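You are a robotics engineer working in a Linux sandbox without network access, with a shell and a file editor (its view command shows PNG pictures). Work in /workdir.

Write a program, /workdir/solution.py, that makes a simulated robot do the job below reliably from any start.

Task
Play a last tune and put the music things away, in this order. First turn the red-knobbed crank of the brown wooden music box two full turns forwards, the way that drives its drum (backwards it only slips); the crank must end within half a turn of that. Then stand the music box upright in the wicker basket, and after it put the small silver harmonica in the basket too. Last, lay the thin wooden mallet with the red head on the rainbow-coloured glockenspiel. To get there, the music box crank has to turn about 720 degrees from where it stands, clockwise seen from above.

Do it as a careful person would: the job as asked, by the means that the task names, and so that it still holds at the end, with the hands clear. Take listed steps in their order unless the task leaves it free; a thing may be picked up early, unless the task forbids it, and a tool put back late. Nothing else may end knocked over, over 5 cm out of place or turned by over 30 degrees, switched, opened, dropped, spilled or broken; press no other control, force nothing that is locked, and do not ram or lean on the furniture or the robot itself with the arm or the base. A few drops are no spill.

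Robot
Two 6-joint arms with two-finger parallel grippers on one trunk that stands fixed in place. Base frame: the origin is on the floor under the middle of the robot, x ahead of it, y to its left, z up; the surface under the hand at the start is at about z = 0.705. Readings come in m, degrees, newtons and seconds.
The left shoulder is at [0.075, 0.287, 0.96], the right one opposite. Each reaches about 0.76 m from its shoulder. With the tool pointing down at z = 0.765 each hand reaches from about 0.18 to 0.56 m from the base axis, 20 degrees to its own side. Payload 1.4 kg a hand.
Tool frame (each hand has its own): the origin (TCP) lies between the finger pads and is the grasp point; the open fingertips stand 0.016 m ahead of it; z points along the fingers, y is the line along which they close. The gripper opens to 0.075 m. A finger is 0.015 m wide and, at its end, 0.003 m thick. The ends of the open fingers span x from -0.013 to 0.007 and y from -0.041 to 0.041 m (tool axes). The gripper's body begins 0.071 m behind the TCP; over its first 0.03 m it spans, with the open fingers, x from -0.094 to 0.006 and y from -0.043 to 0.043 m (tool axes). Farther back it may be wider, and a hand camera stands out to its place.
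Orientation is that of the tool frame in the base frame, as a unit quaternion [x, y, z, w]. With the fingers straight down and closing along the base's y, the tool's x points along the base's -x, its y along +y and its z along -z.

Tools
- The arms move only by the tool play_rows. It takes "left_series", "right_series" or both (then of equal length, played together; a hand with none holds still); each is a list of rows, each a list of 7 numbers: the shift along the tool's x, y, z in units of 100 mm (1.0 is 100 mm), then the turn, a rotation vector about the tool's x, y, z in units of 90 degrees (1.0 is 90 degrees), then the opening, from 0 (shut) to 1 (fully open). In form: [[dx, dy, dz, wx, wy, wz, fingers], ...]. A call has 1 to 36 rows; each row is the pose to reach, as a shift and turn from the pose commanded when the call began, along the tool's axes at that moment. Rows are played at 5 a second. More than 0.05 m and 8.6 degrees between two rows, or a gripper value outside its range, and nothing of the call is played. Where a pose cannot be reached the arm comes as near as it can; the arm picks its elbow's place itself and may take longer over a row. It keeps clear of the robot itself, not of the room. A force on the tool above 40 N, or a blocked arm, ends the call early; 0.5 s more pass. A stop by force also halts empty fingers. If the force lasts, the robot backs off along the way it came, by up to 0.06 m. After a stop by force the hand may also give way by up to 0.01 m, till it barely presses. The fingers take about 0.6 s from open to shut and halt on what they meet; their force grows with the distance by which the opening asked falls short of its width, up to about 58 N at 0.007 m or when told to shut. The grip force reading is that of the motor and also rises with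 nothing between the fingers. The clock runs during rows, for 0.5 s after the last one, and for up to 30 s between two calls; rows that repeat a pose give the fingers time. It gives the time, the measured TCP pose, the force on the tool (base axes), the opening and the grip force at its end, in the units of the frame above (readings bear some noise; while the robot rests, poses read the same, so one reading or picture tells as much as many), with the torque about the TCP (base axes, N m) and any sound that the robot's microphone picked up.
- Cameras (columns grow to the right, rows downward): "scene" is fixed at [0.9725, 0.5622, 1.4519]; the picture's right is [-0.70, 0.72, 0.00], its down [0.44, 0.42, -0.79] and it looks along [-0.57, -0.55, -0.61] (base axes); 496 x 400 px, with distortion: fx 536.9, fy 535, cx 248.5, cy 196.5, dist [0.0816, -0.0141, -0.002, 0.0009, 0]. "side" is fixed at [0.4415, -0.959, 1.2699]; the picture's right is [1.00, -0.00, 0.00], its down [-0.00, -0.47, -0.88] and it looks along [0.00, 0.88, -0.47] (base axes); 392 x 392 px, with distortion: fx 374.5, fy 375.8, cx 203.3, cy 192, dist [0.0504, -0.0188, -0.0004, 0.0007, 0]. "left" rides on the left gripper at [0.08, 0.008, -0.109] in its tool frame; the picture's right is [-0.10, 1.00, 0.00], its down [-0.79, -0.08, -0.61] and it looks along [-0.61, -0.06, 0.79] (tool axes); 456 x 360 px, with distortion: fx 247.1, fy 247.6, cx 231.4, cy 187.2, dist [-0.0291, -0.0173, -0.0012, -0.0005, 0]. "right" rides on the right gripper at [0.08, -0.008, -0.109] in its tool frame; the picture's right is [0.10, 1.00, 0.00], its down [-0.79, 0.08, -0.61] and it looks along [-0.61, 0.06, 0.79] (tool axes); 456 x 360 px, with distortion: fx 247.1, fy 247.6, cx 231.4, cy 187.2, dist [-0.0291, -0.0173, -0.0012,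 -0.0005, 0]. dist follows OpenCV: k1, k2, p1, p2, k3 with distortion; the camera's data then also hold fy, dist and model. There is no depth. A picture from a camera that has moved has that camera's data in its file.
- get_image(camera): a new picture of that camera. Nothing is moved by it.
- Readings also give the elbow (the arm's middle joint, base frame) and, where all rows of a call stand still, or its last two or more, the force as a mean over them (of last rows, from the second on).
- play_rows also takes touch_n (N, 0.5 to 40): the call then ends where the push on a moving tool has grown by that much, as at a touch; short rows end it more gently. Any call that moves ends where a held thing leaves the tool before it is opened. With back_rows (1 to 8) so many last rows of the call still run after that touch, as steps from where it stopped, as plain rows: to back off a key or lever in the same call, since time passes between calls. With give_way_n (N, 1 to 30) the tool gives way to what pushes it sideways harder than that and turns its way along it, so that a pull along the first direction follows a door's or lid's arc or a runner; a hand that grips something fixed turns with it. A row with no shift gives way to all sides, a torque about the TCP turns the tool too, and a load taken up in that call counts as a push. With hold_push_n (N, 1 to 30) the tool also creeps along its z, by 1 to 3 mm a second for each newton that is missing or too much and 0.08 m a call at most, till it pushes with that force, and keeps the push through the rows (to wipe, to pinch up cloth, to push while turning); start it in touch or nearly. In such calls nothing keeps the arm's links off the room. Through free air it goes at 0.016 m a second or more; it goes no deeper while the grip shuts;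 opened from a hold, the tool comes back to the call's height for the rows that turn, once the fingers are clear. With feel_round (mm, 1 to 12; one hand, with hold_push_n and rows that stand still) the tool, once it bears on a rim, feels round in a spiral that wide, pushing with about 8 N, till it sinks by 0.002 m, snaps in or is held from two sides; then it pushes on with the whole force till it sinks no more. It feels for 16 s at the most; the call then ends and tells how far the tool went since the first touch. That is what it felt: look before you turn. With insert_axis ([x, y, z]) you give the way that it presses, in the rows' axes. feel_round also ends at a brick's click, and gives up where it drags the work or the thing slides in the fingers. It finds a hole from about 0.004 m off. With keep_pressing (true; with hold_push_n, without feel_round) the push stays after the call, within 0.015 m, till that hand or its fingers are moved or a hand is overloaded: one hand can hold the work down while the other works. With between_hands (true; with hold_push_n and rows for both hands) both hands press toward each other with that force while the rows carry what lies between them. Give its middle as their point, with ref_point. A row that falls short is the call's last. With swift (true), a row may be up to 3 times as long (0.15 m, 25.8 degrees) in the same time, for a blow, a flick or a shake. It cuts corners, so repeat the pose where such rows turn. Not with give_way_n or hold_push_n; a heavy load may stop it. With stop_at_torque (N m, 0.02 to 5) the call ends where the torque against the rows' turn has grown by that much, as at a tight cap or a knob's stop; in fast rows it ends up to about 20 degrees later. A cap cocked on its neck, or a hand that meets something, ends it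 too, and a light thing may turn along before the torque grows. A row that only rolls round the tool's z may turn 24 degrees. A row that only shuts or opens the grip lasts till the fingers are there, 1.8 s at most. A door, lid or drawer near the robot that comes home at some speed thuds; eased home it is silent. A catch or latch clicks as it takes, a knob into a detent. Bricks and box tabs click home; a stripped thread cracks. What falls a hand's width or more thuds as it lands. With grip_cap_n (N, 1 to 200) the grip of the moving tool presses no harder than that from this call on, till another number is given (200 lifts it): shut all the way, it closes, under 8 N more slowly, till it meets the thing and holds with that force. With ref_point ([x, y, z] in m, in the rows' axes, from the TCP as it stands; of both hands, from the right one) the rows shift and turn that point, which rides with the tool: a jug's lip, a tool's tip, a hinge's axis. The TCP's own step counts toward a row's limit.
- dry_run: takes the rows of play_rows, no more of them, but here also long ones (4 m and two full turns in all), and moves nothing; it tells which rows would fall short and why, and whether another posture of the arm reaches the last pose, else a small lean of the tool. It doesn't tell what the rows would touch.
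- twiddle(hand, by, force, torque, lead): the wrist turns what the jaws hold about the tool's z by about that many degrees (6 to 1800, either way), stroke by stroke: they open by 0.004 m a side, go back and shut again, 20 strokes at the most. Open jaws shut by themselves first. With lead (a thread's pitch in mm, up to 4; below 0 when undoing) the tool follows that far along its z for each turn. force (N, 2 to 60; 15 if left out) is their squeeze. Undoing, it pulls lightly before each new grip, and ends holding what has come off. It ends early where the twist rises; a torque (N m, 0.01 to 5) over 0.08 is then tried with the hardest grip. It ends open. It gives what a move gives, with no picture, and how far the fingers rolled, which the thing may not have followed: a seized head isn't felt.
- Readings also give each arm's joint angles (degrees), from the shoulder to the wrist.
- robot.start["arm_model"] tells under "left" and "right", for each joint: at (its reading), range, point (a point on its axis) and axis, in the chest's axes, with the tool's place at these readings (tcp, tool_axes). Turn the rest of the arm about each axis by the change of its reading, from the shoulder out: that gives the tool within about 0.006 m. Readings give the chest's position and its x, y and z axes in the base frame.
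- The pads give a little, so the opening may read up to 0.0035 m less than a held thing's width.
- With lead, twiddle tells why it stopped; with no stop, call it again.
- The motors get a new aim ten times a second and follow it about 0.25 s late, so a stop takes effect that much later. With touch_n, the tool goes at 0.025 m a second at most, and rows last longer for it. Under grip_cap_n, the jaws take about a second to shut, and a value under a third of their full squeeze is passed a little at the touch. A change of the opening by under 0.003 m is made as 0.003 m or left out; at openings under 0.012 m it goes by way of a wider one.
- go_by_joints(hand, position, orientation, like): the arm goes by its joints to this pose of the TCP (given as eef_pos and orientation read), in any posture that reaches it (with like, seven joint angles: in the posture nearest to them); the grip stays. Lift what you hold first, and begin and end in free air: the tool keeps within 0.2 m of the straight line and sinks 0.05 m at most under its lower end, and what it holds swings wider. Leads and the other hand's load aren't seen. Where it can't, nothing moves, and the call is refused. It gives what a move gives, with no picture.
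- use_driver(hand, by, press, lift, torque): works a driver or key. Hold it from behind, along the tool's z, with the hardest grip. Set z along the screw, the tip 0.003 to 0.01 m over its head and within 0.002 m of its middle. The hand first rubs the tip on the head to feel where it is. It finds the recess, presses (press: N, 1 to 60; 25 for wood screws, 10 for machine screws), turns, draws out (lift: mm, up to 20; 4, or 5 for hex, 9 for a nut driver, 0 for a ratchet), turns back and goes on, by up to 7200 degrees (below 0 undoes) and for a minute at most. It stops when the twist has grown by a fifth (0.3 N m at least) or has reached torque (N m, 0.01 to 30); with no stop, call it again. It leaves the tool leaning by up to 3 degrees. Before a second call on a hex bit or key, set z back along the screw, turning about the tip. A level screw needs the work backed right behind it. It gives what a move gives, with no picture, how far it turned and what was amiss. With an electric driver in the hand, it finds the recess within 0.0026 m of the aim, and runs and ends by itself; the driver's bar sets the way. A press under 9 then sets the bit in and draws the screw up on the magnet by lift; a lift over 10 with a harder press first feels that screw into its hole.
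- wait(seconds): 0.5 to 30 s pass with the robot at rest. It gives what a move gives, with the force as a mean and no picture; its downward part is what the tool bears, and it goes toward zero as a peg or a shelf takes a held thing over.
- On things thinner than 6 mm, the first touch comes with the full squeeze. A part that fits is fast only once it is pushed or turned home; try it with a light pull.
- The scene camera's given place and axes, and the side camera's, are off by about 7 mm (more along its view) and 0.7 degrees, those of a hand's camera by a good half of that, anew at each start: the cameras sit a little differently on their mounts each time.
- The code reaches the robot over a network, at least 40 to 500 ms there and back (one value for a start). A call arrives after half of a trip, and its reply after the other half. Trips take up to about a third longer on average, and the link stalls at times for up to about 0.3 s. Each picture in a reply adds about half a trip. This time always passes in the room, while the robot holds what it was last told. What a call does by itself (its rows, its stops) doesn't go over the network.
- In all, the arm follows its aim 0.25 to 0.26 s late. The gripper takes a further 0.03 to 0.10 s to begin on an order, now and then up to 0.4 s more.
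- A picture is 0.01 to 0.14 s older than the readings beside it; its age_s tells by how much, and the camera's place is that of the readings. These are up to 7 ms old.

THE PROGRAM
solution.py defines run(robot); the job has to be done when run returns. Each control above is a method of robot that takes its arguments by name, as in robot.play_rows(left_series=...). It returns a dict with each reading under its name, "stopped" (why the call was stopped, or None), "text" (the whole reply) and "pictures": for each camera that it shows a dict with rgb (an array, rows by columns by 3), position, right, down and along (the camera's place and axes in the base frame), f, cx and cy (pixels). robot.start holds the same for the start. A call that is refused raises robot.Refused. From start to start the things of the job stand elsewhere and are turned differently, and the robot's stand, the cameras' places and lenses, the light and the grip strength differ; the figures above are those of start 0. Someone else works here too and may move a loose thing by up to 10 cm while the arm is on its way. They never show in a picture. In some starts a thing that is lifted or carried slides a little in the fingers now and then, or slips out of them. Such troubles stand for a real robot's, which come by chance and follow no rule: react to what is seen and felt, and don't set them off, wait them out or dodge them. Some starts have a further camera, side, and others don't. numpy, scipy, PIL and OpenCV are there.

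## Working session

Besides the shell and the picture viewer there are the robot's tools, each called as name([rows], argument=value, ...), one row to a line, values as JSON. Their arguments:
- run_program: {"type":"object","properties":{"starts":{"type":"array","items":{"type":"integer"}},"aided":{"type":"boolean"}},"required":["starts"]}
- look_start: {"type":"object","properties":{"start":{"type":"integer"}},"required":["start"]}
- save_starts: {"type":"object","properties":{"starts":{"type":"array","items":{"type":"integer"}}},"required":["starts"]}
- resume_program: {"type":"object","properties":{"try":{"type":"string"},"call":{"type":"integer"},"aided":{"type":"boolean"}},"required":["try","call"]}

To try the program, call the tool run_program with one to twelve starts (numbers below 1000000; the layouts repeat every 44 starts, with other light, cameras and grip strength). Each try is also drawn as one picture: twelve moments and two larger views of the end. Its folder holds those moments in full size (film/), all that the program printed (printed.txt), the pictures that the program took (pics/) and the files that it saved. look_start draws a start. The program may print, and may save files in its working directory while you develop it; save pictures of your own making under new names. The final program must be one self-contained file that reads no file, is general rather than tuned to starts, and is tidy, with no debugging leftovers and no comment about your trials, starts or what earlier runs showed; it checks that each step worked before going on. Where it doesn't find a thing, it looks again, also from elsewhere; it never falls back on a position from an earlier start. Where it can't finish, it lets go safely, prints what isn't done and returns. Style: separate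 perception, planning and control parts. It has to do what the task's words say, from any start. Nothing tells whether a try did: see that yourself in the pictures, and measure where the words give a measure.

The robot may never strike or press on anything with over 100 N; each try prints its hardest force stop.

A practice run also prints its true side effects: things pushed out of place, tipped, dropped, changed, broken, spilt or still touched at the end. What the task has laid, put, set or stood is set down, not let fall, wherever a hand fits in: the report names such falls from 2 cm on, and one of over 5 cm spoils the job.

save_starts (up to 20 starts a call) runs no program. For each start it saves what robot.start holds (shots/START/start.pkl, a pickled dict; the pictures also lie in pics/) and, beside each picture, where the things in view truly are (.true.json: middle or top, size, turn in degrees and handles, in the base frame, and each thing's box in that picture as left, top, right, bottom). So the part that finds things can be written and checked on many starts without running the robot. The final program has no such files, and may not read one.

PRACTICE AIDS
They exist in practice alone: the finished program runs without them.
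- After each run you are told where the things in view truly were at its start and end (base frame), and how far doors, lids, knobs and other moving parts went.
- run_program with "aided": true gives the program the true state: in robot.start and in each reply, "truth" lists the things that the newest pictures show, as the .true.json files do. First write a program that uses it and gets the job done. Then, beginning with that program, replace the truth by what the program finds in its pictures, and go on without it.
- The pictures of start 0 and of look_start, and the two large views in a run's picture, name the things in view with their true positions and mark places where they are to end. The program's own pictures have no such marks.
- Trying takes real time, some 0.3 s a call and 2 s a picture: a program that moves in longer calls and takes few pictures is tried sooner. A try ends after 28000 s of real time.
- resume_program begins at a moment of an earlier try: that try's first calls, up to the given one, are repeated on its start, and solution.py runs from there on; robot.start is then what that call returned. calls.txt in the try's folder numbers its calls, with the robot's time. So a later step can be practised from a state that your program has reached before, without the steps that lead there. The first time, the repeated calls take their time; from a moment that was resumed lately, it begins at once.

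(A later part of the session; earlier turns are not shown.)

```bash
cd /workdir; cat dev/src/50_reach.py; cat dev/src/47_world.py
```

```text
# ======================================================================================
# Planning: how the hand gets somewhere
# ======================================================================================

CRUISE = TABLE + BASKET_HEIGHT + 0.035
LEAST_BEND, MOST_LEAN = 33 * DEG, 60 * DEG


def heights(frames, points):
    return frames[..., 2, :3] @ points.T + frames[..., 2, 3:]


@dataclass
class Body:
    """A hand with its load, in the tool frame: balls on its surface, and the points on which it would stand."""
    balls: np.ndarray
    feet: np.ndarray
    load: np.ndarray = None

    @staticmethod
    def empty(opening):
        return Body(hand_balls(opening), finger_tips(opening))

    @staticmethod
    def holding(name, load, opening):
        points = carry(load, slab_points(SLABS[name][:1 if name == BOX else None], 0.04))
        return Body(np.vstack([hand_balls(opening), as_balls(points)]),
                    np.vstack([finger_tips(opening), carry(load, slab_points(SLABS[name]))]), load)

    def lowest(self, tools):
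        return (heights(tools, self.balls[:, :3]) - self.balls[:, 3]).min(-1)


def clearance(tools, balls, obstacles, far=0.04):
    """The smallest gap between the balls and the cuboids for each tool frame, counted up to a limit."""
    flat = tools.reshape(-1, 4, 4)
    points, radii = np.c_[balls[:, :3], np.ones(len(balls))].T.astype(np.float32), balls[:, 3].astype(np.float32)
    places = (flat[:, :3].reshape(-1, 4).astype(np.float32) @ points).reshape(len(flat), 3, len(balls))
    low, high = (places - radii).min(2) - far, (places + radii).max(2) + far
    gaps = np.full(len(flat), far)
    for frame, half in obstacles:
        extent = np.abs(frame[:3, :3]) @ half
        near = ((low < frame[:3, 3] + extent) & (high > frame[:3, 3] - extent)).all(1)
        if near.any():
            local = (inverse(frame) @ flat[near]).astype(np.float32)
            square = sum(np.maximum(np.abs(local[:, k] @ points) - np.float32(half[k]), 0) ** 2 for k in range(3))
            gaps[near] = np.minimum(gaps[near], (np.sqrt(square) - radii).min(1))
    return gaps.reshape(tools.shape[:-2])


def gap_cost(gap):
    cost = np.clip((0.032 - gap) / 0.014, 0, None) ** 2 + np.clip((0.01 - gap) / 0.0015, 0, None)
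    return np.where(gap > 0.002, cost, np.inf)


def pivoted(frames, point, axis, angle):
    return shift(point) @ turn(axis, angle) @ shift(-point) @ frames


class Reach:
    """Postures and paths of one arm, in true joint angles."""

    def __init__(self, world, side):
        self.world, self.side, self.arm = world, side, world.arms[side]
        self.variety, self.random = 0, np.random.default_rng(0)

    def varied(self, costs):
        """Costs with some chance added, so that a choice that keeps failing gives way to another."""
        return costs + self.variety * self.random.random(len(costs))

    def limits(self):
        error = self.world.belief.error(self.side)
        return self.arm.low + error, self.arm.high + error

    def overstretched(self, joints):
        """Whether the elbow is too straight, or the forearm's end bent down too far."""
        low, high = self.limits()
        return (joints[..., 2] < low[2] + LEAST_BEND) | (joints[..., 3] > high[3] - 5 * DEG)

    def margin(self, joints):
        """How far the joints are from the limits that leaning does not relieve; negative if out of reach."""
        low, high = self.limits()
        high[3] = np.inf
        return np.where(self.overstretched(joints), -1, np.minimum(joints - low, high - joints).min(-1))

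    def stance(self, tools, feet, most=MOST_LEAN):
        """Lean tool frames outward just as far as the arm needs to reach them, with the feet staying in
        their place and at their height. Returns the frames and the leans, infinite where more is needed."""
        flat = tools.reshape(-1, 4, 4).copy()
        leans = np.where(self.overstretched(self.arm.solve(flat)), np.inf, 0)

        def leaning(frames, angle):
            middle = carry(frames, [feet.mean(0)])[:, 0]
            leaned = pivoted(frames, middle, np.cross(unit((middle - self.arm.points[0]) * [1, 1, 0]), Z), angle)
            leaned[:, 2, 3] += heights(frames, feet).min(1) - heights(leaned, feet).min(1)
            return leaned

        short = np.flatnonzero(leans)
        short = short[~self.overstretched(self.arm.solve(leaning(flat[short], most)))]
        if len(short):
            leans[short] = most
            for step in most / 2 ** np.arange(1, np.log2(most / DEG) + 1):
                leans[short] -= step * ~self.overstretched(self.arm.solve(leaning(flat[short], leans[short] - step)))
            flat[short] = leaning(flat[short], leans[short])
        return flat.reshape(tools.shape), leans.reshape(tools.shape[:-2])

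    def column(self, tools, body, shares, most=MOST_LEAN):
        """Frames straight above the given ones, at these shares of the way up to cruising height."""
        rise = np.maximum(CRUISE - body.lowest(tools), 0)[..., None] * shares
        return self.stance(shift(rise[..., None] * Z) @ tools[..., None, :, :], body.feet, most)

    def rate(self, tools, body, obstacles, lean_limits, keep=None):
        """What it costs to come down to each tool frame from above, or infinity, given the easy and the greatest
        lean at the bottom. The way down is only checked for so many of the best."""
        costs = np.zeros(len(tools))
        bottom, way_down = ([0.0], lean_limits, None), ([0.25, 0.5, 0.75, 1.0], (35 * DEG, MOST_LEAN), keep)
        for shares, (easy, most), count in (bottom, way_down):
            order = np.argsort(costs)[:count]
            order, total = order[np.isfinite(costs[order])], np.full(len(tools), np.inf)
            frames, leans = self.column(tools[order], body, np.array(shares), most)
            margin, lean = self.margin(self.arm.solve(frames)).min(1), leans.max(1) / easy
            fine = margin > 3 * DEG
            gap = np.minimum(clearance(frames[fine], body.balls, obstacles),
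                             clearance(shift(self.arm.motor(frames[fine])), MOTOR_BALL, obstacles)).min(1)
            cost = lean[fine] ** 2 + np.clip(1 - margin[fine] / (12 * DEG), 0, 1) ** 2 + gap_cost(gap)
            total[order[fine]] = np.maximum(costs[order[fine]], cost)
            costs = total
        return self.varied(costs)

    def along(self, tools, body):
        """Joint angles for a row of tool frames."""
        return self.arm.solve(self.stance(tools, body.feet)[0])

    def above(self, tool, body):
        return self.arm.solve(self.column(tool, body, np.ones(1))[0][0])

    def transit(self, goal, body):
        """A path to the given joint angles that stays at cruising height and keeps the load upright."""
        share = np.linspace(0, 1, 25)[1:-1]
        tools = self.arm.pose(self.world.joints(self.side) * (1 - share[:, None]) + goal * share[:, None])
        if body.load is not None:
            up = (tools @ body.load)[:, :3, 2]
            tools = pivoted(tools, tools[:, :3, 3], unit(np.cross(up, Z)), np.arccos(up[:, 2].clip(-1, 1)))
        tools[:, 2, 3] += np.maximum(CRUISE - body.lowest(tools), 0)
        arches = shift(np.multiply.outer(np.outer([0, 0.03, 0.06, 0.1], np.sqrt(np.sin(np.pi * share))), Z)) @ tools
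        arches = self.stance(arches, body.feet)[0]
        best = np.argmax(clearance(arches, body.balls, TRUNK, 0.03).sum(1).round(3))
        return np.vstack([self.arm.solve(arches[best]), goal])

    def parked(self):
        side = np.sign(self.arm.points[0, 1])
        return self.arm.solve(shift([0.2, 0.56 * side, 1.0]) @ downward(60 * DEG * side))

    def vantage(self, point, distance):
        """Joint angles from which the hand's camera has a point well in view, at about this distance."""
        away = point - self.arm.points[0]
        bearing = np.arctan2(away[1], away[0])
        radius, height, tilt = grid(np.arange(0.22, 0.56, 0.02), np.arange(0.9, 1.15, 0.03),
                                    np.arange(-20, 61, 5) * DEG)
        tools = level(*self.arm.points[0, :2], 0, bearing) @ shift(vector(radius, 0, height)) @ downward(0, tilt)
        joints, body = self.arm.solve(tools), Body.empty(FULL_OPENING)
        ray = carry(inverse(tools), [point])[:, 0] - [0.08, 0, -0.109]
        cost = ((np.arctan2(-ray[:, 0], ray[:, 2]) / DEG - 20) / 8) ** 2 + (tilt / (40 * DEG)) ** 2
        cost += ((np.linalg.norm(ray, axis=1) - distance) / 0.05) ** 2
        fine = (self.margin(joints) > 5 * DEG) & (body.lowest(tools) > CRUISE)
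        fine &= clearance(tools, body.balls, TRUNK) > 0.03
        return joints[np.argmin(np.where(fine, self.varied(cost), np.inf))]
def lying(place, yaw):
    """The uncertainty of a thing that lies level."""
    return np.array([place, place, 0.0007, 0.3 * DEG, 0.3 * DEG, yaw * DEG])


def within(frame, half, points):
    """Whether points lie over a rectangle about a frame's origin."""
    return (np.abs(carry(inverse(frame), points)[..., :2]) < half).all(-1)


class World:
    """What the pictures and readings tell about the arms and the things."""
    HELD = np.array([0.003, 0.003, 0.003, 3 * DEG, 3 * DEG, 3 * DEG])
    NEUTRAL, ENOUGH, SURE = 0.4, 0.12, 0.68
    CELL = 0.01
    CELLS = vector(np.arange(0.1, 1.1, CELL)[:, None], np.arange(-0.7, 0.8, CELL), TABLE)

    def __init__(self, start):
        self.arms = {side: Arm(model, start["chest position"]) for side, model in start["arm_model"].items()}
        self.cameras = list(start["pictures"])
        self.belief = Belief(self.arms, self.cameras)
        self.patterns = {shape: Pattern(shape) for shape in (*SHAPES.values(), *UPENDED.values())}
        self.looks = {name: [shape] for name, shape in SHAPES.items()}
        self.table_colours = {camera: [] for camera in self.cameras}
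        self.widths, self.crank, self.footprints = {}, None, []
        self.seen_well, self.ruled_out = set(), {name: [] for name in SHAPES}
        self.seen_bare = np.zeros(self.CELLS.shape[:2])
        self.random = np.random.default_rng(0)
        self.feel(start)

    def feel(self, readings):
        for side, arm in self.arms.items():
            axes = Rotation.from_quat(readings[f"{side}_orientation"]).as_matrix().T
            self.belief.move(side, arm.solve(from_axes(axes, readings[f"{side}_eef_pos"])))
            self.widths[side] = readings[f"{side}_gripper_width"]

    def joints(self, side):
        return self.belief.joints[side] + self.belief.error(side)

    def tool(self, side):
        return self.belief.tool(side)

    def frame(self, name):
        return self.belief.thing(name)

    def vagueness(self, name, view):
        """How uncertain a thing's place is against a camera."""
        return np.sqrt(np.trace(self.belief.expect(view, name)[1][:3, :3]))

    def held_by(self, side):
        return next((name for name, holder in self.belief.holders.items() if holder == side), None)

    def resting(self):
        """The frames of all known things that no hand holds."""
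        return {name: self.frame(name) for name, holder in self.belief.holders.items() if holder is None}

    def support(self, name, place):
        """What a thing at this place lies on: its name (None for the table) and its height."""
        things = self.resting()
        if name != BASKET and BASKET in things and within(things[BASKET], BASKET_INSIDE, [place])[0]:
            return BASKET, TABLE + BASKET_FLOOR
        if name == MALLET and GLOCKENSPIEL in things and within(things[GLOCKENSPIEL], (0.1, 0.055), [place])[0]:
            return GLOCKENSPIEL, TABLE + BAR_TOP
        return None, TABLE

    def on_host(self, name):
        return name in self.resting() and self.support(name, self.frame(name)[:3, 3])[0] == HOSTS[name]

    def on_table(self, points):
        """Whether points lie over the part of the table that things have been seen to rest on and between."""
        places = self.footprints + [frame[:2, 3] for frame in self.resting().values()]
        hull = cv2.convexHull(np.vstack(places).astype(np.float32))[:, 0]
        outward = unit((np.roll(hull, -1, 0) - hull)[:, ::-1] * [1, -1])
        return (points[..., :2] @ outward.T < (hull * outward).sum(1) + 0.01).all(-1)

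    def bare(self, points):
        """Whether some picture has shown nothing but table top under these points."""
        cells = np.round((points[..., :2] - self.CELLS[0, 0, :2]) / self.CELL).astype(int)
        cells = cells.clip(0, np.array(self.seen_bare.shape) - 1)
        return self.seen_bare[cells[..., 0], cells[..., 1]] > 0.5

    def laid(self, name, frame):
        return level(*frame[:2, 3], self.support(name, frame[:3, 3])[1], yaw_of(frame))

    def take(self, name, side, grip):
        """Attach a thing to a hand. The jaws centre it and line it up, but leave it where it is along their faces."""
        off = to_twist(inverse(self.tool(side)) @ self.frame(name) @ grip) * [1, 0, 1, 0, 1, 0]
        self.belief.anchor(name, from_twist(off) @ inverse(grip), self.HELD, side)

    def leave(self, name, dropped=False):
        self.belief.anchor(name, self.laid(name, self.frame(name)), lying(0.03, 20) if dropped else lying(0.006, 6))
        if dropped and name in UPENDED:
            self.looks[name] = [SHAPES[name], UPENDED[name]]

    def slide(self, frames):
        for name, frame in frames.items():
            if not np.allclose(frame, self.frame(name)):
                self.belief.anchor(name, frame, lying(0.008, 4))

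    def rule_out(self, name):
        """Note that a close look has not shown a thing in its place, so that no view from afar puts it there again."""
        if name in self.belief.anchors:
            self.ruled_out[name].append(self.frame(name))

    def develop(self, camera, picture):
        """A view of a picture in which the robot's own parts are left out."""
        view = View(camera, picture)
        colours = self.table_colours[camera]
        if view.table is not None:
            colours.append(view.table)
        view.table = np.median(colours, 0) if colours else typical("table")
        if camera in self.arms and self.widths[camera] > 0.95 * FULL_OPENING:
            self._fit_fingers(view)
        eye = inverse(self.belief.camera(view))
        for side in self.arms:
            view = view.without(eye, self._arm_solids(side, side == camera), 3)
        bare = sample(view.likeness("table") * view.free, view.project(eye, self.CELLS), cv2.BORDER_CONSTANT)
        self.seen_bare = np.maximum(self.seen_bare, ndimage.uniform_filter(bare, 3))
        return view

    def _fit_fingers(self, view):
        tips = copy.copy(view)
        tips.free = view.free * (np.arange(len(view.free)) < 0.755 * len(view.free))[:, None]
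        frame, doubt = self.belief.expect(view, view.camera)
        fit = fit_outline(tips, finger_shape(self.widths[view.camera]), frame, frame, doubt, (16, 11, 7, 5, 3, 3, 3))
        if fit and fit.quality > 0.7:
            self.belief.absorb(view, view.camera, fit)

    def _arm_solids(self, side, hand_only):
        solids = [corners for _, corners in finger_shape(self.widths[side]).parts]
        solids.append(block((-0.094, 0.006), 0.05 * BOTH, (-0.058, -0.101)))
        if hand_only:
            return [carry(self.tool(side), corners) for corners in solids]
        solids.append(block((-0.09, 0.1), 0.025 * BOTH, (-0.09, -0.135)))
        ball = 0.045 * lathe([(-0.9, 0.5), (0, 1), (0.9, 0.5)], 8)
        bones = np.vstack([self.arms[side].skeleton(self.joints(side)), carry(self.tool(side), [[-0.044, 0, -0.1]])])
        return ([carry(self.tool(side), corners) for corners in solids]
                + [np.vstack([ball + first, ball + second]) for first, second in zip(bones, bones[1:])])

    def _unobstructed(self, view, name):
        """The view without those parts of other things that could stand in front of this one."""
        base = self.frame(name)[2, 3] if name in self.belief.anchors else TABLE
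        height = base + 0.6 * SHAPES[name].corners[:, 2].max()
        solids = [carry(self.frame(other), slab_points([piece])) for other in self.belief.anchors if other != name
                  for piece in SLABS[other]]
        solids = [np.maximum(corners, [-np.inf, -np.inf, height]) for corners in solids
                  if corners[:, 2].max() > height + 0.01]
        return view.without(inverse(self.belief.camera(view)), solids, 1)

    def _match(self, belief, view, name, fresh):
        """Lay a thing over a view near where a belief expects it, and correct the belief by that.
        Returns how well it matches, from 0 to 1, and how much this view counts. A fresh find has to
        match by both its colours and its outline; elsewhere the outline counts most."""
        shape, pattern = belief.shapes[name], self.patterns[belief.shapes[name]]
        expected, doubt = belief.expect(view, name)
        frame = expected
        refuted = any(apart(place, belief.thing(name))[0] < 0.04 for place in self.ruled_out[name])
        if pattern.shown(view, frame) < 0.2 or refuted and view.camera not in self.arms:
            return 0.0, 0.0
        for scale in () if fresh else (1.3, 0.4):
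            draws = self.random.normal(size=(250, 6)) * np.linspace(0, scale, 250)[:, None] ** 0.5
            frames = frame @ from_twist(draws @ np.linalg.cholesky(doubt).T)
            offsets = to_twist(inverse(expected) @ frames)
            surprises = (offsets @ np.linalg.inv(doubt) * offsets).sum(1)
            frame = frames[np.argmax(pattern.score(view, frames) - 0.006 * surprises)]
        inside = belief.holders[name] is None and self.support(name, belief.thing(name)[:3, 3])[0] == BASKET
        ground = shape.border or ("wicker" if inside else "table")
        fit = fit_outline(view, shape, frame, expected, doubt, (11, 7, 5, 3, 3), ground)
        shown = pattern.shown(view, fit.frame) if fit else 0
        if shown < 0.2:
            return 0.0, 0.0
        offset = to_twist(inverse(expected) @ fit.frame)
        surprise = max(offset @ np.linalg.solve(doubt, offset) - 16, 0)
        score = max(pattern.score(view, fit.frame) / shown, 0)
        match = np.sqrt(score * fit.quality) if fresh else 0.3 * score + 0.7 * fit.quality
        match *= np.exp(-surprise / 40)
        if match > self.NEUTRAL + 0.05 and fit.quality > 0.45:
            belief.absorb(view, name, fit)
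        return match, min(shown, fit.share) * min(1, fit.count / 80) ** 0.5

    def _weigh(self, belief, views, name, found=None):
        """The evidence of all views for a belief about a thing, and how much they count in all."""
        matches, weights = np.transpose([self._match(belief, view, name, view is found)
                                         for view in sorted(views, key=lambda view: view is not found)])
        return weights @ (matches - self.NEUTRAL), weights.sum()

    def _track(self, name, views):
        """The best belief about a thing near its known place, with its evidence and the views' weight."""
        trials = [self.belief.fork({name: shape}) for shape in self.looks[name]]
        for trial in trials:
            trial.loosen(name, self.HELD if trial.holders[name] else lying(0.001, 0.6))
        return max([(trial, *self._weigh(trial, views, name)) for trial in trials], key=lambda result: result[1])

    def _search(self, name, views, radius):
        """Beliefs about a thing wherever a view seems to show it, each with its evidence.
        A radius limits how far from its known place that may be."""
        for view, shape in itertools.product(views, self.looks[name]):
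            for frame in self.patterns[shape].search(view, self.belief.camera(view), TABLE, 2):
                if self._possible(name, frame) and not (radius and apart(self.frame(name), frame)[0] > radius):
                    trial = self.belief.fork({name: shape})
                    trial.anchor(name, self.laid(name, frame), lying(0.04, 8))
                    yield trial, self._weigh(trial, views, name, view)[0]

    def locate(self, name, views, lost=False):
        """Bring a thing's frame up to date, searching the views if it seems to be elsewhere.
        Returns whether it was seen."""
        views = [self._unobstructed(view, name) for view in views]
        known, held = name in self.belief.anchors, self.belief.holders.get(name)
        best, evidence, weight = self._track(name, views) if known else (None, 0.0, 0.0)
        doubtful = evidence < (self.SURE - self.NEUTRAL) * weight if weight > 0.25 else lost or not known
        if doubtful and not held:
            bar = max(evidence + 0.1, 1.5 * self.ENOUGH) if known else self.ENOUGH
            for trial, support in self._search(name, views, 0.25 if name in self.seen_well and not lost else None):
                if support > bar:
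                    best, evidence, bar = trial, support, support
        if evidence > 0:
            self._adopt(best, name)
        if evidence > 3 * self.ENOUGH and not held:
            self.seen_well.add(name)
            self.footprints.append(carry(self.frame(name), slab_points(SLABS[name]))[:, :2])
        return evidence > self.ENOUGH / 2

    def _adopt(self, belief, name):
        """Take over a belief. A thing that looks the same both ways round keeps the way it had."""
        two_way = name in (BASKET, HARMONICA) and name in self.belief.anchors
        if two_way and apart(self.frame(name), belief.thing(name))[1] > np.pi / 2:
            belief.anchor(name, belief.thing(name) @ turn(Z, np.pi), lying(0.004, 2))
        self.belief = belief

    def _possible(self, name, frame):
        """A thing cannot lie in the middle of another one, unless that is meant to take it."""
        others = [(place, 0.7 * np.abs(SHAPES[other].corners).max(0)[:2]) for other, place in self.resting().items()
                  if other not in (name, HOSTS.get(name))]
        return name == BASKET or not any(within(place, half, [frame[:3, 3]])[0] for place, half in others)

    def read_crank(self, views, middle):
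        """Find the crank's angle, within half a turn of the given one, as that at which its knob looks red."""
        cranks = middle + np.arange(-180, 180, 2) * DEG
        knobs = shift(knob_place(cranks))
        core = lathe([(-0.008, 0.004), (0, 0.005), (0.007, 0.004)], 6)
        scores, weights = np.zeros((2, len(cranks)))
        for view in views:
            eye = inverse(self.belief.camera(view))
            others = [carry(frame, corners) for name, frame in self.resting().items()
                      for colour, corners in SHAPES[name].parts if colour == "red"]
            frame = eye @ self.frame(BOX)
            aside = unit(np.cross(inverse(frame)[:3, 3] - CRANK_AXLE, Z))
            flanks = BOTH[:, None, None] * 1.9 * KNOB_RADIUS * aside + vector(0, 0, [-0.006, 0, 0.006])
            redness = view.likeness("red") * view.free
            dimmed = redness * (0.6 + 0.4 * view.without(eye, others, 2).free)
            inner, outer = (view.project(frame @ knobs, points) for points in (core, flanks.reshape(-1, 3)))
            weight = np.mean(view.focus) / np.linalg.norm(frame[:3, 3])
            scores += weight * sample(dimmed, inner, cv2.BORDER_CONSTANT).mean(1)
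            scores -= weight * 0.7 * sample(redness, outer).mean(1)
            weights += weight * (0.3 + 0.7 * sample(view.free, inner, cv2.BORDER_CONSTANT).mean(1))
        scores = ndimage.gaussian_filter1d(scores / weights, 2, mode="wrap")
        if scores.max() < 0.3:
            return False
        offsets = wrap(cranks - cranks[scores.argmax()])
        peak = np.clip(scores - 0.6 * scores.max(), 0, None) * (np.abs(offsets) < 25 * DEG)
        self.crank = cranks[scores.argmax()] + np.average(offsets, weights=peak)
        return True
```

```bash
cd /workdir; ls; ls runs 2>/dev/null | tail -20; cat dev/mkres.py; cat dev/fake.py; cat dev/par.sh; cat dev/build.sh
```

```text
__pycache__
dev
pics
runs
shots
solution.py
start0
v
024_start1049
024_start1050
024_start1051
024_start1052
024_start1053
024_start1054
024_start1055
024_start1057
024_start1083
025_start1055
025_start1101
025_start1102
025_start1108
025_start1109
025_start1115
025_start1123
025_start1124
025_start1127
025_start1140
025_start1143
# python mkres.py RUN N : solution.py that goes on from the state after call N of RUN (for resume_program)
from replay import *
import base64,zlib,os
run,n=sys.argv[1],int(sys.argv[2]);g,J=replay(run,n,old=len(sys.argv)>3);W=J.world;c=J.carried
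st={k:v for k,v in Rb(run,0).start.items() if k not in('pictures','truth')};st['pictures']={}
d=snap(g,W);d['W']['seen_bare']=W.seen_bare.astype(np.float16)
d.update(start=st,cams=W.cameras,J={k:getattr(J,k) for k in('out','side','crank_goal','slid_from','fallen','fixed') if hasattr(J,k)},R={k:getattr(J.rig,k) for k in('aims','leads','openings')},
  way=c and (c.side,c.grip.frame,c.grip.width,c.grip.opening,c.approach,c.goal),looks=[k for k,v in getattr(W,'looks',{}).items() if len(v)>1])
print({k:g['_f'](W.frame(k)) for k in W.belief.anchors},d['J'],W.belief.holders)
os.system('bash build.sh')
open('/workdir/solution.py','a').write('''
import base64, zlib
_D = pickle.loads(zlib.decompress(base64.b64decode(%r)))
def _run(R):
    R.start = dict(_D['start'], pictures=dict.fromkeys(_D['cams']))
    dv = World.develop; World.develop = lambda *a: None; J = Job(R); World.develop = dv
    vars(J.world.belief).update(_D['B']); vars(J.world).update(_D['W']); J.world.seen_bare = J.world.seen_bare.astype(float)
    vars(J).update(_D['J']); vars(J.rig).update(_D['R']); w = _D['way']
    if w: J.carried = Way(0, w[0], Grip(*w[1:4]), *w[4:])
    for k in _D['looks']: J.world.looks[k].append(UPENDED[k])
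    lo = World.locate; World.locate = lambda s, n, v, **k: v is not J.first_views and lo(s, n, v, **k)
    J.do()
'''%base64.b64encode(zlib.compress(pickle.dumps(d))))
# kinematic stand-in to shake out code errors: ideal arm, no pictures (locate is stubbed)
from p1 import *
core.use(globals(),'60','70')
def go(s):
    d=load(s);T=truth(s)
    class Rb:
        start=d
        class Refused(Exception): pass
        def __init__(r): r.T={h:from_axes(Rotation.from_quat(d[h+'_orientation']).as_matrix().T,d[h+'_eef_pos']) for h in('left','right')};r.w={h:.075 for h in r.T};r.n=0;r.rows=0
        def play_rows(r,grip_cap_n=None,**k):
            (h,rows),=k.items();h=h.split('_')[0];R=np.array(rows);F=from_twist(R[:,:6]/Rig.ROW_UNITS);a,b=apart(np.vstack([np.eye(4)[None],F[:-1]]),F);r.n+=1;r.rows+=len(R)
            assert a.max()<.05 and b.max()<8.6*DEG and len(R)<=36,(a.max(),b.max())
            r.T[h]=r.T[h]@F[-1];r.w[h]=R[-1,6]*.075 or J.grip.width
            return {'stopped':None,'text':'',**{k:v for h in r.T for k,v in{h+'_orientation':Rotation.from_matrix(r.T[h][:3,:3]).as_quat(),h+'_eef_pos':r.T[h][:3,3],h+'_gripper_width':r.w[h]}.items()}}
    rb=Rb();J=Job(rb);W=J.world;W.belief=Belief(W.arms,W.cameras);W.feel(d);W.seen_bare[:]=1;W.crank=0.
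    for n,k in TN.items(): W.belief.anchor(n,tframe(T[k]),lying(.001,1));W.footprints.append(carry(W.frame(n),slab_points(SLABS[n]))[:,:2])
    W.vagueness=lambda *a:0.01;W.locate=lambda *a,**k:True;J.rig.views=lambda *c:[];W.read_crank=lambda v,m:True
    tc=J.turn_crank;ci=J.close_in;o=[]
    def t(st): tc(st);W.crank=st.cranks[-1]+Winder.LAG;o.append('%s%.0f'%(st.side[0],W.crank/DEG))
    def c(n,w): J.grip=w.grip;ci(n,w);o.append('%s %s%d:%.1f'%(n[:4],w.side[0],(gi(n,w.grip) if w.grip not in PUSHES else -1),w.cost))
    J.turn_crank=t;J.close_in=c;t0=time.time();J.do();print(s,*o,'calls',rb.n,'rows',rb.rows,'%.0fs'%(time.time()-t0),flush=True)
for s in ([int(a) for a in sys.argv[2:]] or range(44))[int(sys.argv[1])::2]: go(s)
export OMP_NUM_THREADS=1 OPENBLAS_NUM_THREADS=1; f=$1; shift; (timeout 560 python $f 0 "$@" > o0.txt 2>&1 &  timeout 560 python $f 1 "$@" > o1.txt 2>&1; wait); cat o0.txt o1.txt | sort -n -s
cd /workdir/dev; python -c "
import core,sys
s=core.src().replace('\n\n\n\n','\n\n\n')
open('/workdir/solution.py','w').write(s+(open('rec.py').read() if len(sys.argv)<2 else ''))" $1; python -m py_compile ../solution.py; wc -l ../solution.py
```

```bash
cd /workdir; d=$(ls -d */025_start1123 2>/dev/null || ls -d 025_start1123); echo $d; ls $d; sed -n '1,400p' $d/trace.txt | cut -c1-190 | tail -120
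```

```text
runs/025_start1123
calls.txt
film
film.png
log.pkl
pics
printed.txt
solution.py
trace.txt
 63 PRINT Trying again: the right arm was stopped in row 7 (right hand): the held thing left the tool; the commanded pose is now the measured one.
 63 PRINT Trying again: the music box left the fingers.
 64 fingers right ask 0.0160 got 0.0159 
 67 locate music ok (0.645 -0.032 0.705 97) sc 0.67/1.0 si 0.84/1.0 ri 0.00/0.0  
 67 locate baske ok (0.630 0.364 0.704 -172) sc 0.96/0.8 si 0.62/0.6 ri 0.58/0.9  
 67 locate harmo ok (0.369 0.138 0.705 -44) sc 0.82/0.8 si 0.89/0.7 ri 0.00/0.0  
 67 locate malle ok (0.409 -0.252 0.705 -19) sc 0.47/0.3 si 0.87/1.0 ri 0.00/0.0  
 67 locate glock ok (0.657 -0.287 0.706 -90) sc 0.83/0.7 si 0.86/1.0 ri 0.00/0.0  
 67 read_crank True -800 true None 
 67 PRINT Trying again: the crank is out of reach.
 70 locate music ok (0.646 -0.033 0.705 97) sc 0.66/1.0 si 0.84/1.0 ri 0.00/0.0  
 70 locate baske ok (0.630 0.364 0.704 -172) sc 0.98/0.8 si 0.61/0.5 ri 0.63/0.9  
 70 locate harmo ok (0.369 0.137 0.705 -44) sc 0.78/0.8 si 0.89/0.7 ri 0.00/0.0  
 70 locate malle ok (0.410 -0.253 0.705 -19) sc 0.46/0.3 si 0.87/1.0 ri 0.00/0.0  
 70 locate glock ok (0.657 -0.287 0.706 -90) sc 0.83/0.7 si 0.86/1.0 ri 0.00/0.0  
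 70 read_crank True -801 true None 
 70 PRINT Trying again: the crank is out of reach.
 73 locate music ok (0.646 -0.033 0.705 97) sc 0.67/1.0 si 0.84/1.0 ri 0.00/0.0  
 73 locate baske ok (0.630 0.365 0.704 -172) sc 0.95/0.8 si 0.66/0.5 ri 0.65/0.9  
 73 locate harmo ok (0.369 0.137 0.705 -44) sc 0.79/0.8 si 0.89/0.7 ri 0.00/0.0  
 73 locate malle ok (0.410 -0.253 0.705 -19) sc 0.46/0.3 si 0.86/1.0 ri 0.00/0.0  
 73 locate glock ok (0.657 -0.287 0.707 -90) sc 0.83/0.7 si 0.87/1.0 ri 0.00/0.0  
 73 read_crank True -801 true None 
 73 PRINT Trying again: the crank is out of reach.
 76 locate music ok (0.646 -0.033 0.705 97) sc 0.65/1.0 si 0.83/1.0 ri 0.00/0.0  
 76 locate baske ok (0.630 0.365 0.704 -172) sc 0.95/0.8 si 0.73/0.6 ri 0.66/0.9  
 76 locate harmo ok (0.369 0.137 0.705 -44) sc 0.78/0.8 si 0.94/0.7 ri 0.00/0.0  
 76 locate malle ok (0.410 -0.253 0.705 -19) sc 0.48/0.3 si 0.87/1.0 ri 0.00/0.0  
 76 locate glock ok (0.657 -0.287 0.707 -90) sc 0.91/0.7 si 0.87/1.0 ri 0.00/0.0  
 76 read_crank True -801 true None 
 76 PRINT Trying again: the crank is out of reach.
 79 locate music ok (0.646 -0.033 0.705 97) sc 0.66/1.0 si 0.83/1.0 ri 0.00/0.0  
 79 locate baske ok (0.630 0.366 0.704 -172) sc 0.95/0.8 si 0.71/0.6 ri 0.63/0.9  
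 79 locate harmo ok (0.369 0.137 0.705 -44) sc 0.81/0.8 si 0.91/0.7 ri 0.00/0.0  
 79 locate malle ok (0.410 -0.253 0.705 -19) sc 0.45/0.3 si 0.87/1.0 ri 0.00/0.0  
 79 locate glock ok (0.657 -0.287 0.707 -90) sc 0.83/0.7 si 0.87/1.0 ri 0.00/0.0  
 79 read_crank True -801 true None 
 79 PRINT Trying again: the crank is out of reach.
 82 locate music ok (0.646 -0.033 0.705 97) sc 0.66/1.0 si 0.84/1.0 ri 0.00/0.0  
 82 locate baske ok (0.630 0.366 0.704 -172) sc 0.95/0.8 si 0.76/0.6 ri 0.64/0.9  
 82 locate harmo ok (0.369 0.137 0.705 -45) sc 0.76/0.8 si 0.89/0.7 ri 0.00/0.0  
 82 locate malle ok (0.410 -0.253 0.705 -19) sc 0.47/0.3 si 0.87/1.0 ri 0.00/0.0  
 82 locate glock ok (0.657 -0.287 0.707 -90) sc 0.84/0.7 si 0.87/1.0 ri 0.00/0.0  
 82 read_crank True -801 true None 
 82 PRINT Trying again: the crank is out of reach.
 85 locate music ok (0.646 -0.033 0.705 97) sc 0.67/1.0 si 0.83/1.0 ri 0.00/0.0  
 85 locate baske ok (0.630 0.366 0.704 -172) sc 0.95/0.8 si 0.76/0.6 ri 0.65/0.9  
 85 locate harmo ok (0.369 0.137 0.705 -45) sc 0.79/0.8 si 0.90/0.7 ri 0.00/0.0  
 85 locate malle ok (0.410 -0.253 0.705 -19) sc 0.48/0.3 si 0.87/1.0 ri 0.00/0.0  
 85 locate glock ok (0.657 -0.287 0.707 -90) sc 0.87/0.7 si 0.87/1.0 ri 0.00/0.0  
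 85 read_crank True -801 true None 
 85 PRINT Trying again: the crank is out of reach.
 88 locate music ok (0.646 -0.033 0.705 97) sc 0.65/1.0 si 0.84/1.0 ri 0.00/0.0  
 88 locate baske ok (0.630 0.366 0.704 -172) sc 0.97/0.8 si 0.79/0.6 ri 0.68/0.9  
 88 locate harmo ok (0.369 0.137 0.705 -45) sc 0.80/0.8 si 0.90/0.7 ri 0.00/0.0  
 88 locate malle ok (0.410 -0.253 0.705 -19) sc 0.46/0.3 si 0.86/1.0 ri 0.00/0.0  
 88 locate glock ok (0.657 -0.287 0.707 -90) sc 0.83/0.7 si 0.87/1.0 ri 0.00/0.0  
 88 read_crank True -801 true None 
 88 PRINT Trying again: the crank is out of reach.
 91 locate music ok (0.646 -0.033 0.705 97) sc 0.67/1.0 si 0.84/1.0 ri 0.00/0.0  
 91 locate baske ok (0.630 0.366 0.704 -172) sc 0.96/0.8 si 0.80/0.6 ri 0.66/0.9  
 91 locate harmo ok (0.369 0.137 0.705 -45) sc 0.79/0.8 si 0.88/0.7 ri 0.00/0.0  
 91 locate malle ok (0.410 -0.253 0.705 -19) sc 0.47/0.3 si 0.86/1.0 ri 0.00/0.0  
 91 locate glock ok (0.657 -0.287 0.707 -90) sc 0.82/0.7 si 0.87/1.0 ri 0.00/0.0  
 91 read_crank True -800 true None 
 91 PRINT Trying again: the crank is out of reach.
 94 locate music ok (0.646 -0.033 0.705 97) sc 0.67/1.0 si 0.85/1.0 ri 0.00/0.0  
 94 locate baske ok (0.630 0.367 0.703 -172) sc 0.96/0.8 si 0.80/0.6 ri 0.65/0.9  
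 94 locate harmo ok (0.369 0.137 0.705 -45) sc 0.80/0.8 si 0.89/0.7 ri 0.00/0.0  
 94 locate malle ok (0.410 -0.254 0.705 -19) sc 0.46/0.3 si 0.86/1.0 ri 0.00/0.0  
 94 locate glock ok (0.657 -0.287 0.707 -90) sc 0.83/0.7 si 0.87/1.0 ri 0.00/0.0  
 94 read_crank True -800 true None 
 94 PRINT Trying again: the crank is out of reach.
 97 locate music ok (0.646 -0.033 0.705 97) sc 0.66/1.0 si 0.83/1.0 ri 0.00/0.0  
 97 locate baske ok (0.630 0.367 0.703 -172) sc 0.96/0.8 si 0.80/0.6 ri 0.69/0.9  
 97 locate harmo ok (0.369 0.137 0.705 -45) sc 0.79/0.8 si 0.88/0.7 ri 0.00/0.0  
 97 locate malle ok (0.410 -0.254 0.705 -19) sc 0.45/0.3 si 0.87/1.0 ri 0.00/0.0  
 97 locate glock ok (0.657 -0.288 0.707 -90) sc 0.84/0.7 si 0.87/1.0 ri 0.00/0.0  
 97 read_crank True -800 true None 
 97 PRINT Trying again: the crank is out of reach.
100 locate music ok (0.646 -0.033 0.705 97) sc 0.66/1.0 si 0.85/1.0 ri 0.00/0.0  
100 locate baske ok (0.630 0.367 0.703 -172) sc 0.96/0.8 si 0.82/0.6 ri 0.70/0.9  
100 locate harmo ok (0.369 0.137 0.705 -45) sc 0.76/0.8 si 0.86/0.7 ri 0.00/0.0  
100 locate malle ok (0.410 -0.254 0.705 -19) sc 0.46/0.3 si 0.86/1.0 ri 0.00/0.0  
100 locate glock ok (0.657 -0.288 0.707 -90) sc 0.86/0.7 si 0.87/1.0 ri 0.00/0.0  
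100 read_crank True -800 true None 
100 PRINT Trying again: the crank is out of reach.
103 locate music ok (0.646 -0.033 0.705 97) sc 0.65/1.0 si 0.85/1.0 ri 0.00/0.0  
103 locate baske ok (0.630 0.367 0.703 -172) sc 0.96/0.8 si 0.85/0.6 ri 0.64/0.9  
103 locate harmo ok (0.369 0.137 0.705 -45) sc 0.79/0.8 si 0.88/0.7 ri 0.00/0.0  
103 locate malle ok (0.410 -0.254 0.705 -19) sc 0.48/0.3 si 0.86/1.0 ri 0.00/0.0  
103 locate glock ok (0.657 -0.288 0.707 -90) sc 0.87/0.7 si 0.87/1.0 ri 0.00/0.0  
103 read_crank True -801 true None 
103 PRINT Trying again: the crank is out of reach.
106 locate music ok (0.646 -0.033 0.705 97) sc 0.65/1.0 si 0.84/1.0 ri 0.00/0.0  
106 locate baske ok (0.630 0.367 0.703 -173) sc 0.96/0.8 si 0.82/0.6 ri 0.69/0.9  
106 locate harmo ok (0.369 0.137 0.705 -45) sc 0.80/0.8 si 0.84/0.7 ri 0.00/0.0  
106 locate malle ok (0.410 -0.254 0.705 -19) sc 0.47/0.3 si 0.87/1.0 ri 0.00/0.0  
106 locate glock ok (0.657 -0.288 0.707 -90) sc 0.87/0.7 si 0.87/1.0 ri 0.00/0.0  
106 read_crank True -801 true None 
106 PRINT Trying again: the crank is out of reach.
109 locate music ok (0.646 -0.033 0.705 97) sc 0.67/1.0 si 0.84/1.0 ri 0.00/0.0  
109 locate baske ok (0.630 0.367 0.703 -173) sc 0.95/0.8 si 0.83/0.6 ri 0.70/0.9  
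109 locate harmo ok (0.369 0.137 0.705 -45) sc 0.77/0.8 si 0.86/0.7 ri 0.00/0.0  
109 locate malle ok (0.410 -0.254 0.705 -19) sc 0.46/0.3 si 0.87/1.0 ri 0.00/0.0  
109 locate glock ok (0.657 -0.288 0.707 -90) sc 0.82/0.7 si 0.87/1.0 ri 0.00/0.0  
109 read_crank True -801 true None 
109 PRINT Trying again: the crank is out of reach.
112 locate music ok (0.646 -0.033 0.705 97) sc 0.66/1.0 si 0.85/1.0 ri 0.00/0.0  
112 locate baske ok (0.630 0.367 0.703 -173) sc 0.96/0.8 si 0.81/0.6 ri 0.72/0.9  
112 locate harmo ok (0.369 0.137 0.705 -45) sc 0.81/0.8 si 0.86/0.7 ri 0.00/0.0  
112 locate malle ok (0.410 -0.254 0.705 -19) sc 0.47/0.3 si 0.87/1.0 ri 0.00/0.0  
112 locate glock ok (0.657 -0.288 0.707 -90) sc 0.86/0.7 si 0.87/1.0 ri 0.00/0.0  
112 read_crank True -801 true None 
112 PRINT Trying again: the crank is out of reach.
112 PRINT Not done: standing the music box in the basket (the crank is out of reach).
112 PRINT Not done: putting the harmonica in the basket (it has to wait for standing the music box in the basket).
112 PRINT Not done: laying the mallet on the glockenspiel (it has to wait for standing the music box in the basket).
113 follow r to (0.200 -0.560 1.000 120) lean 0 el 84 off [-1, 2, 0] F [0, 2, -2] w 0.0747 
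113 cpu 72
```

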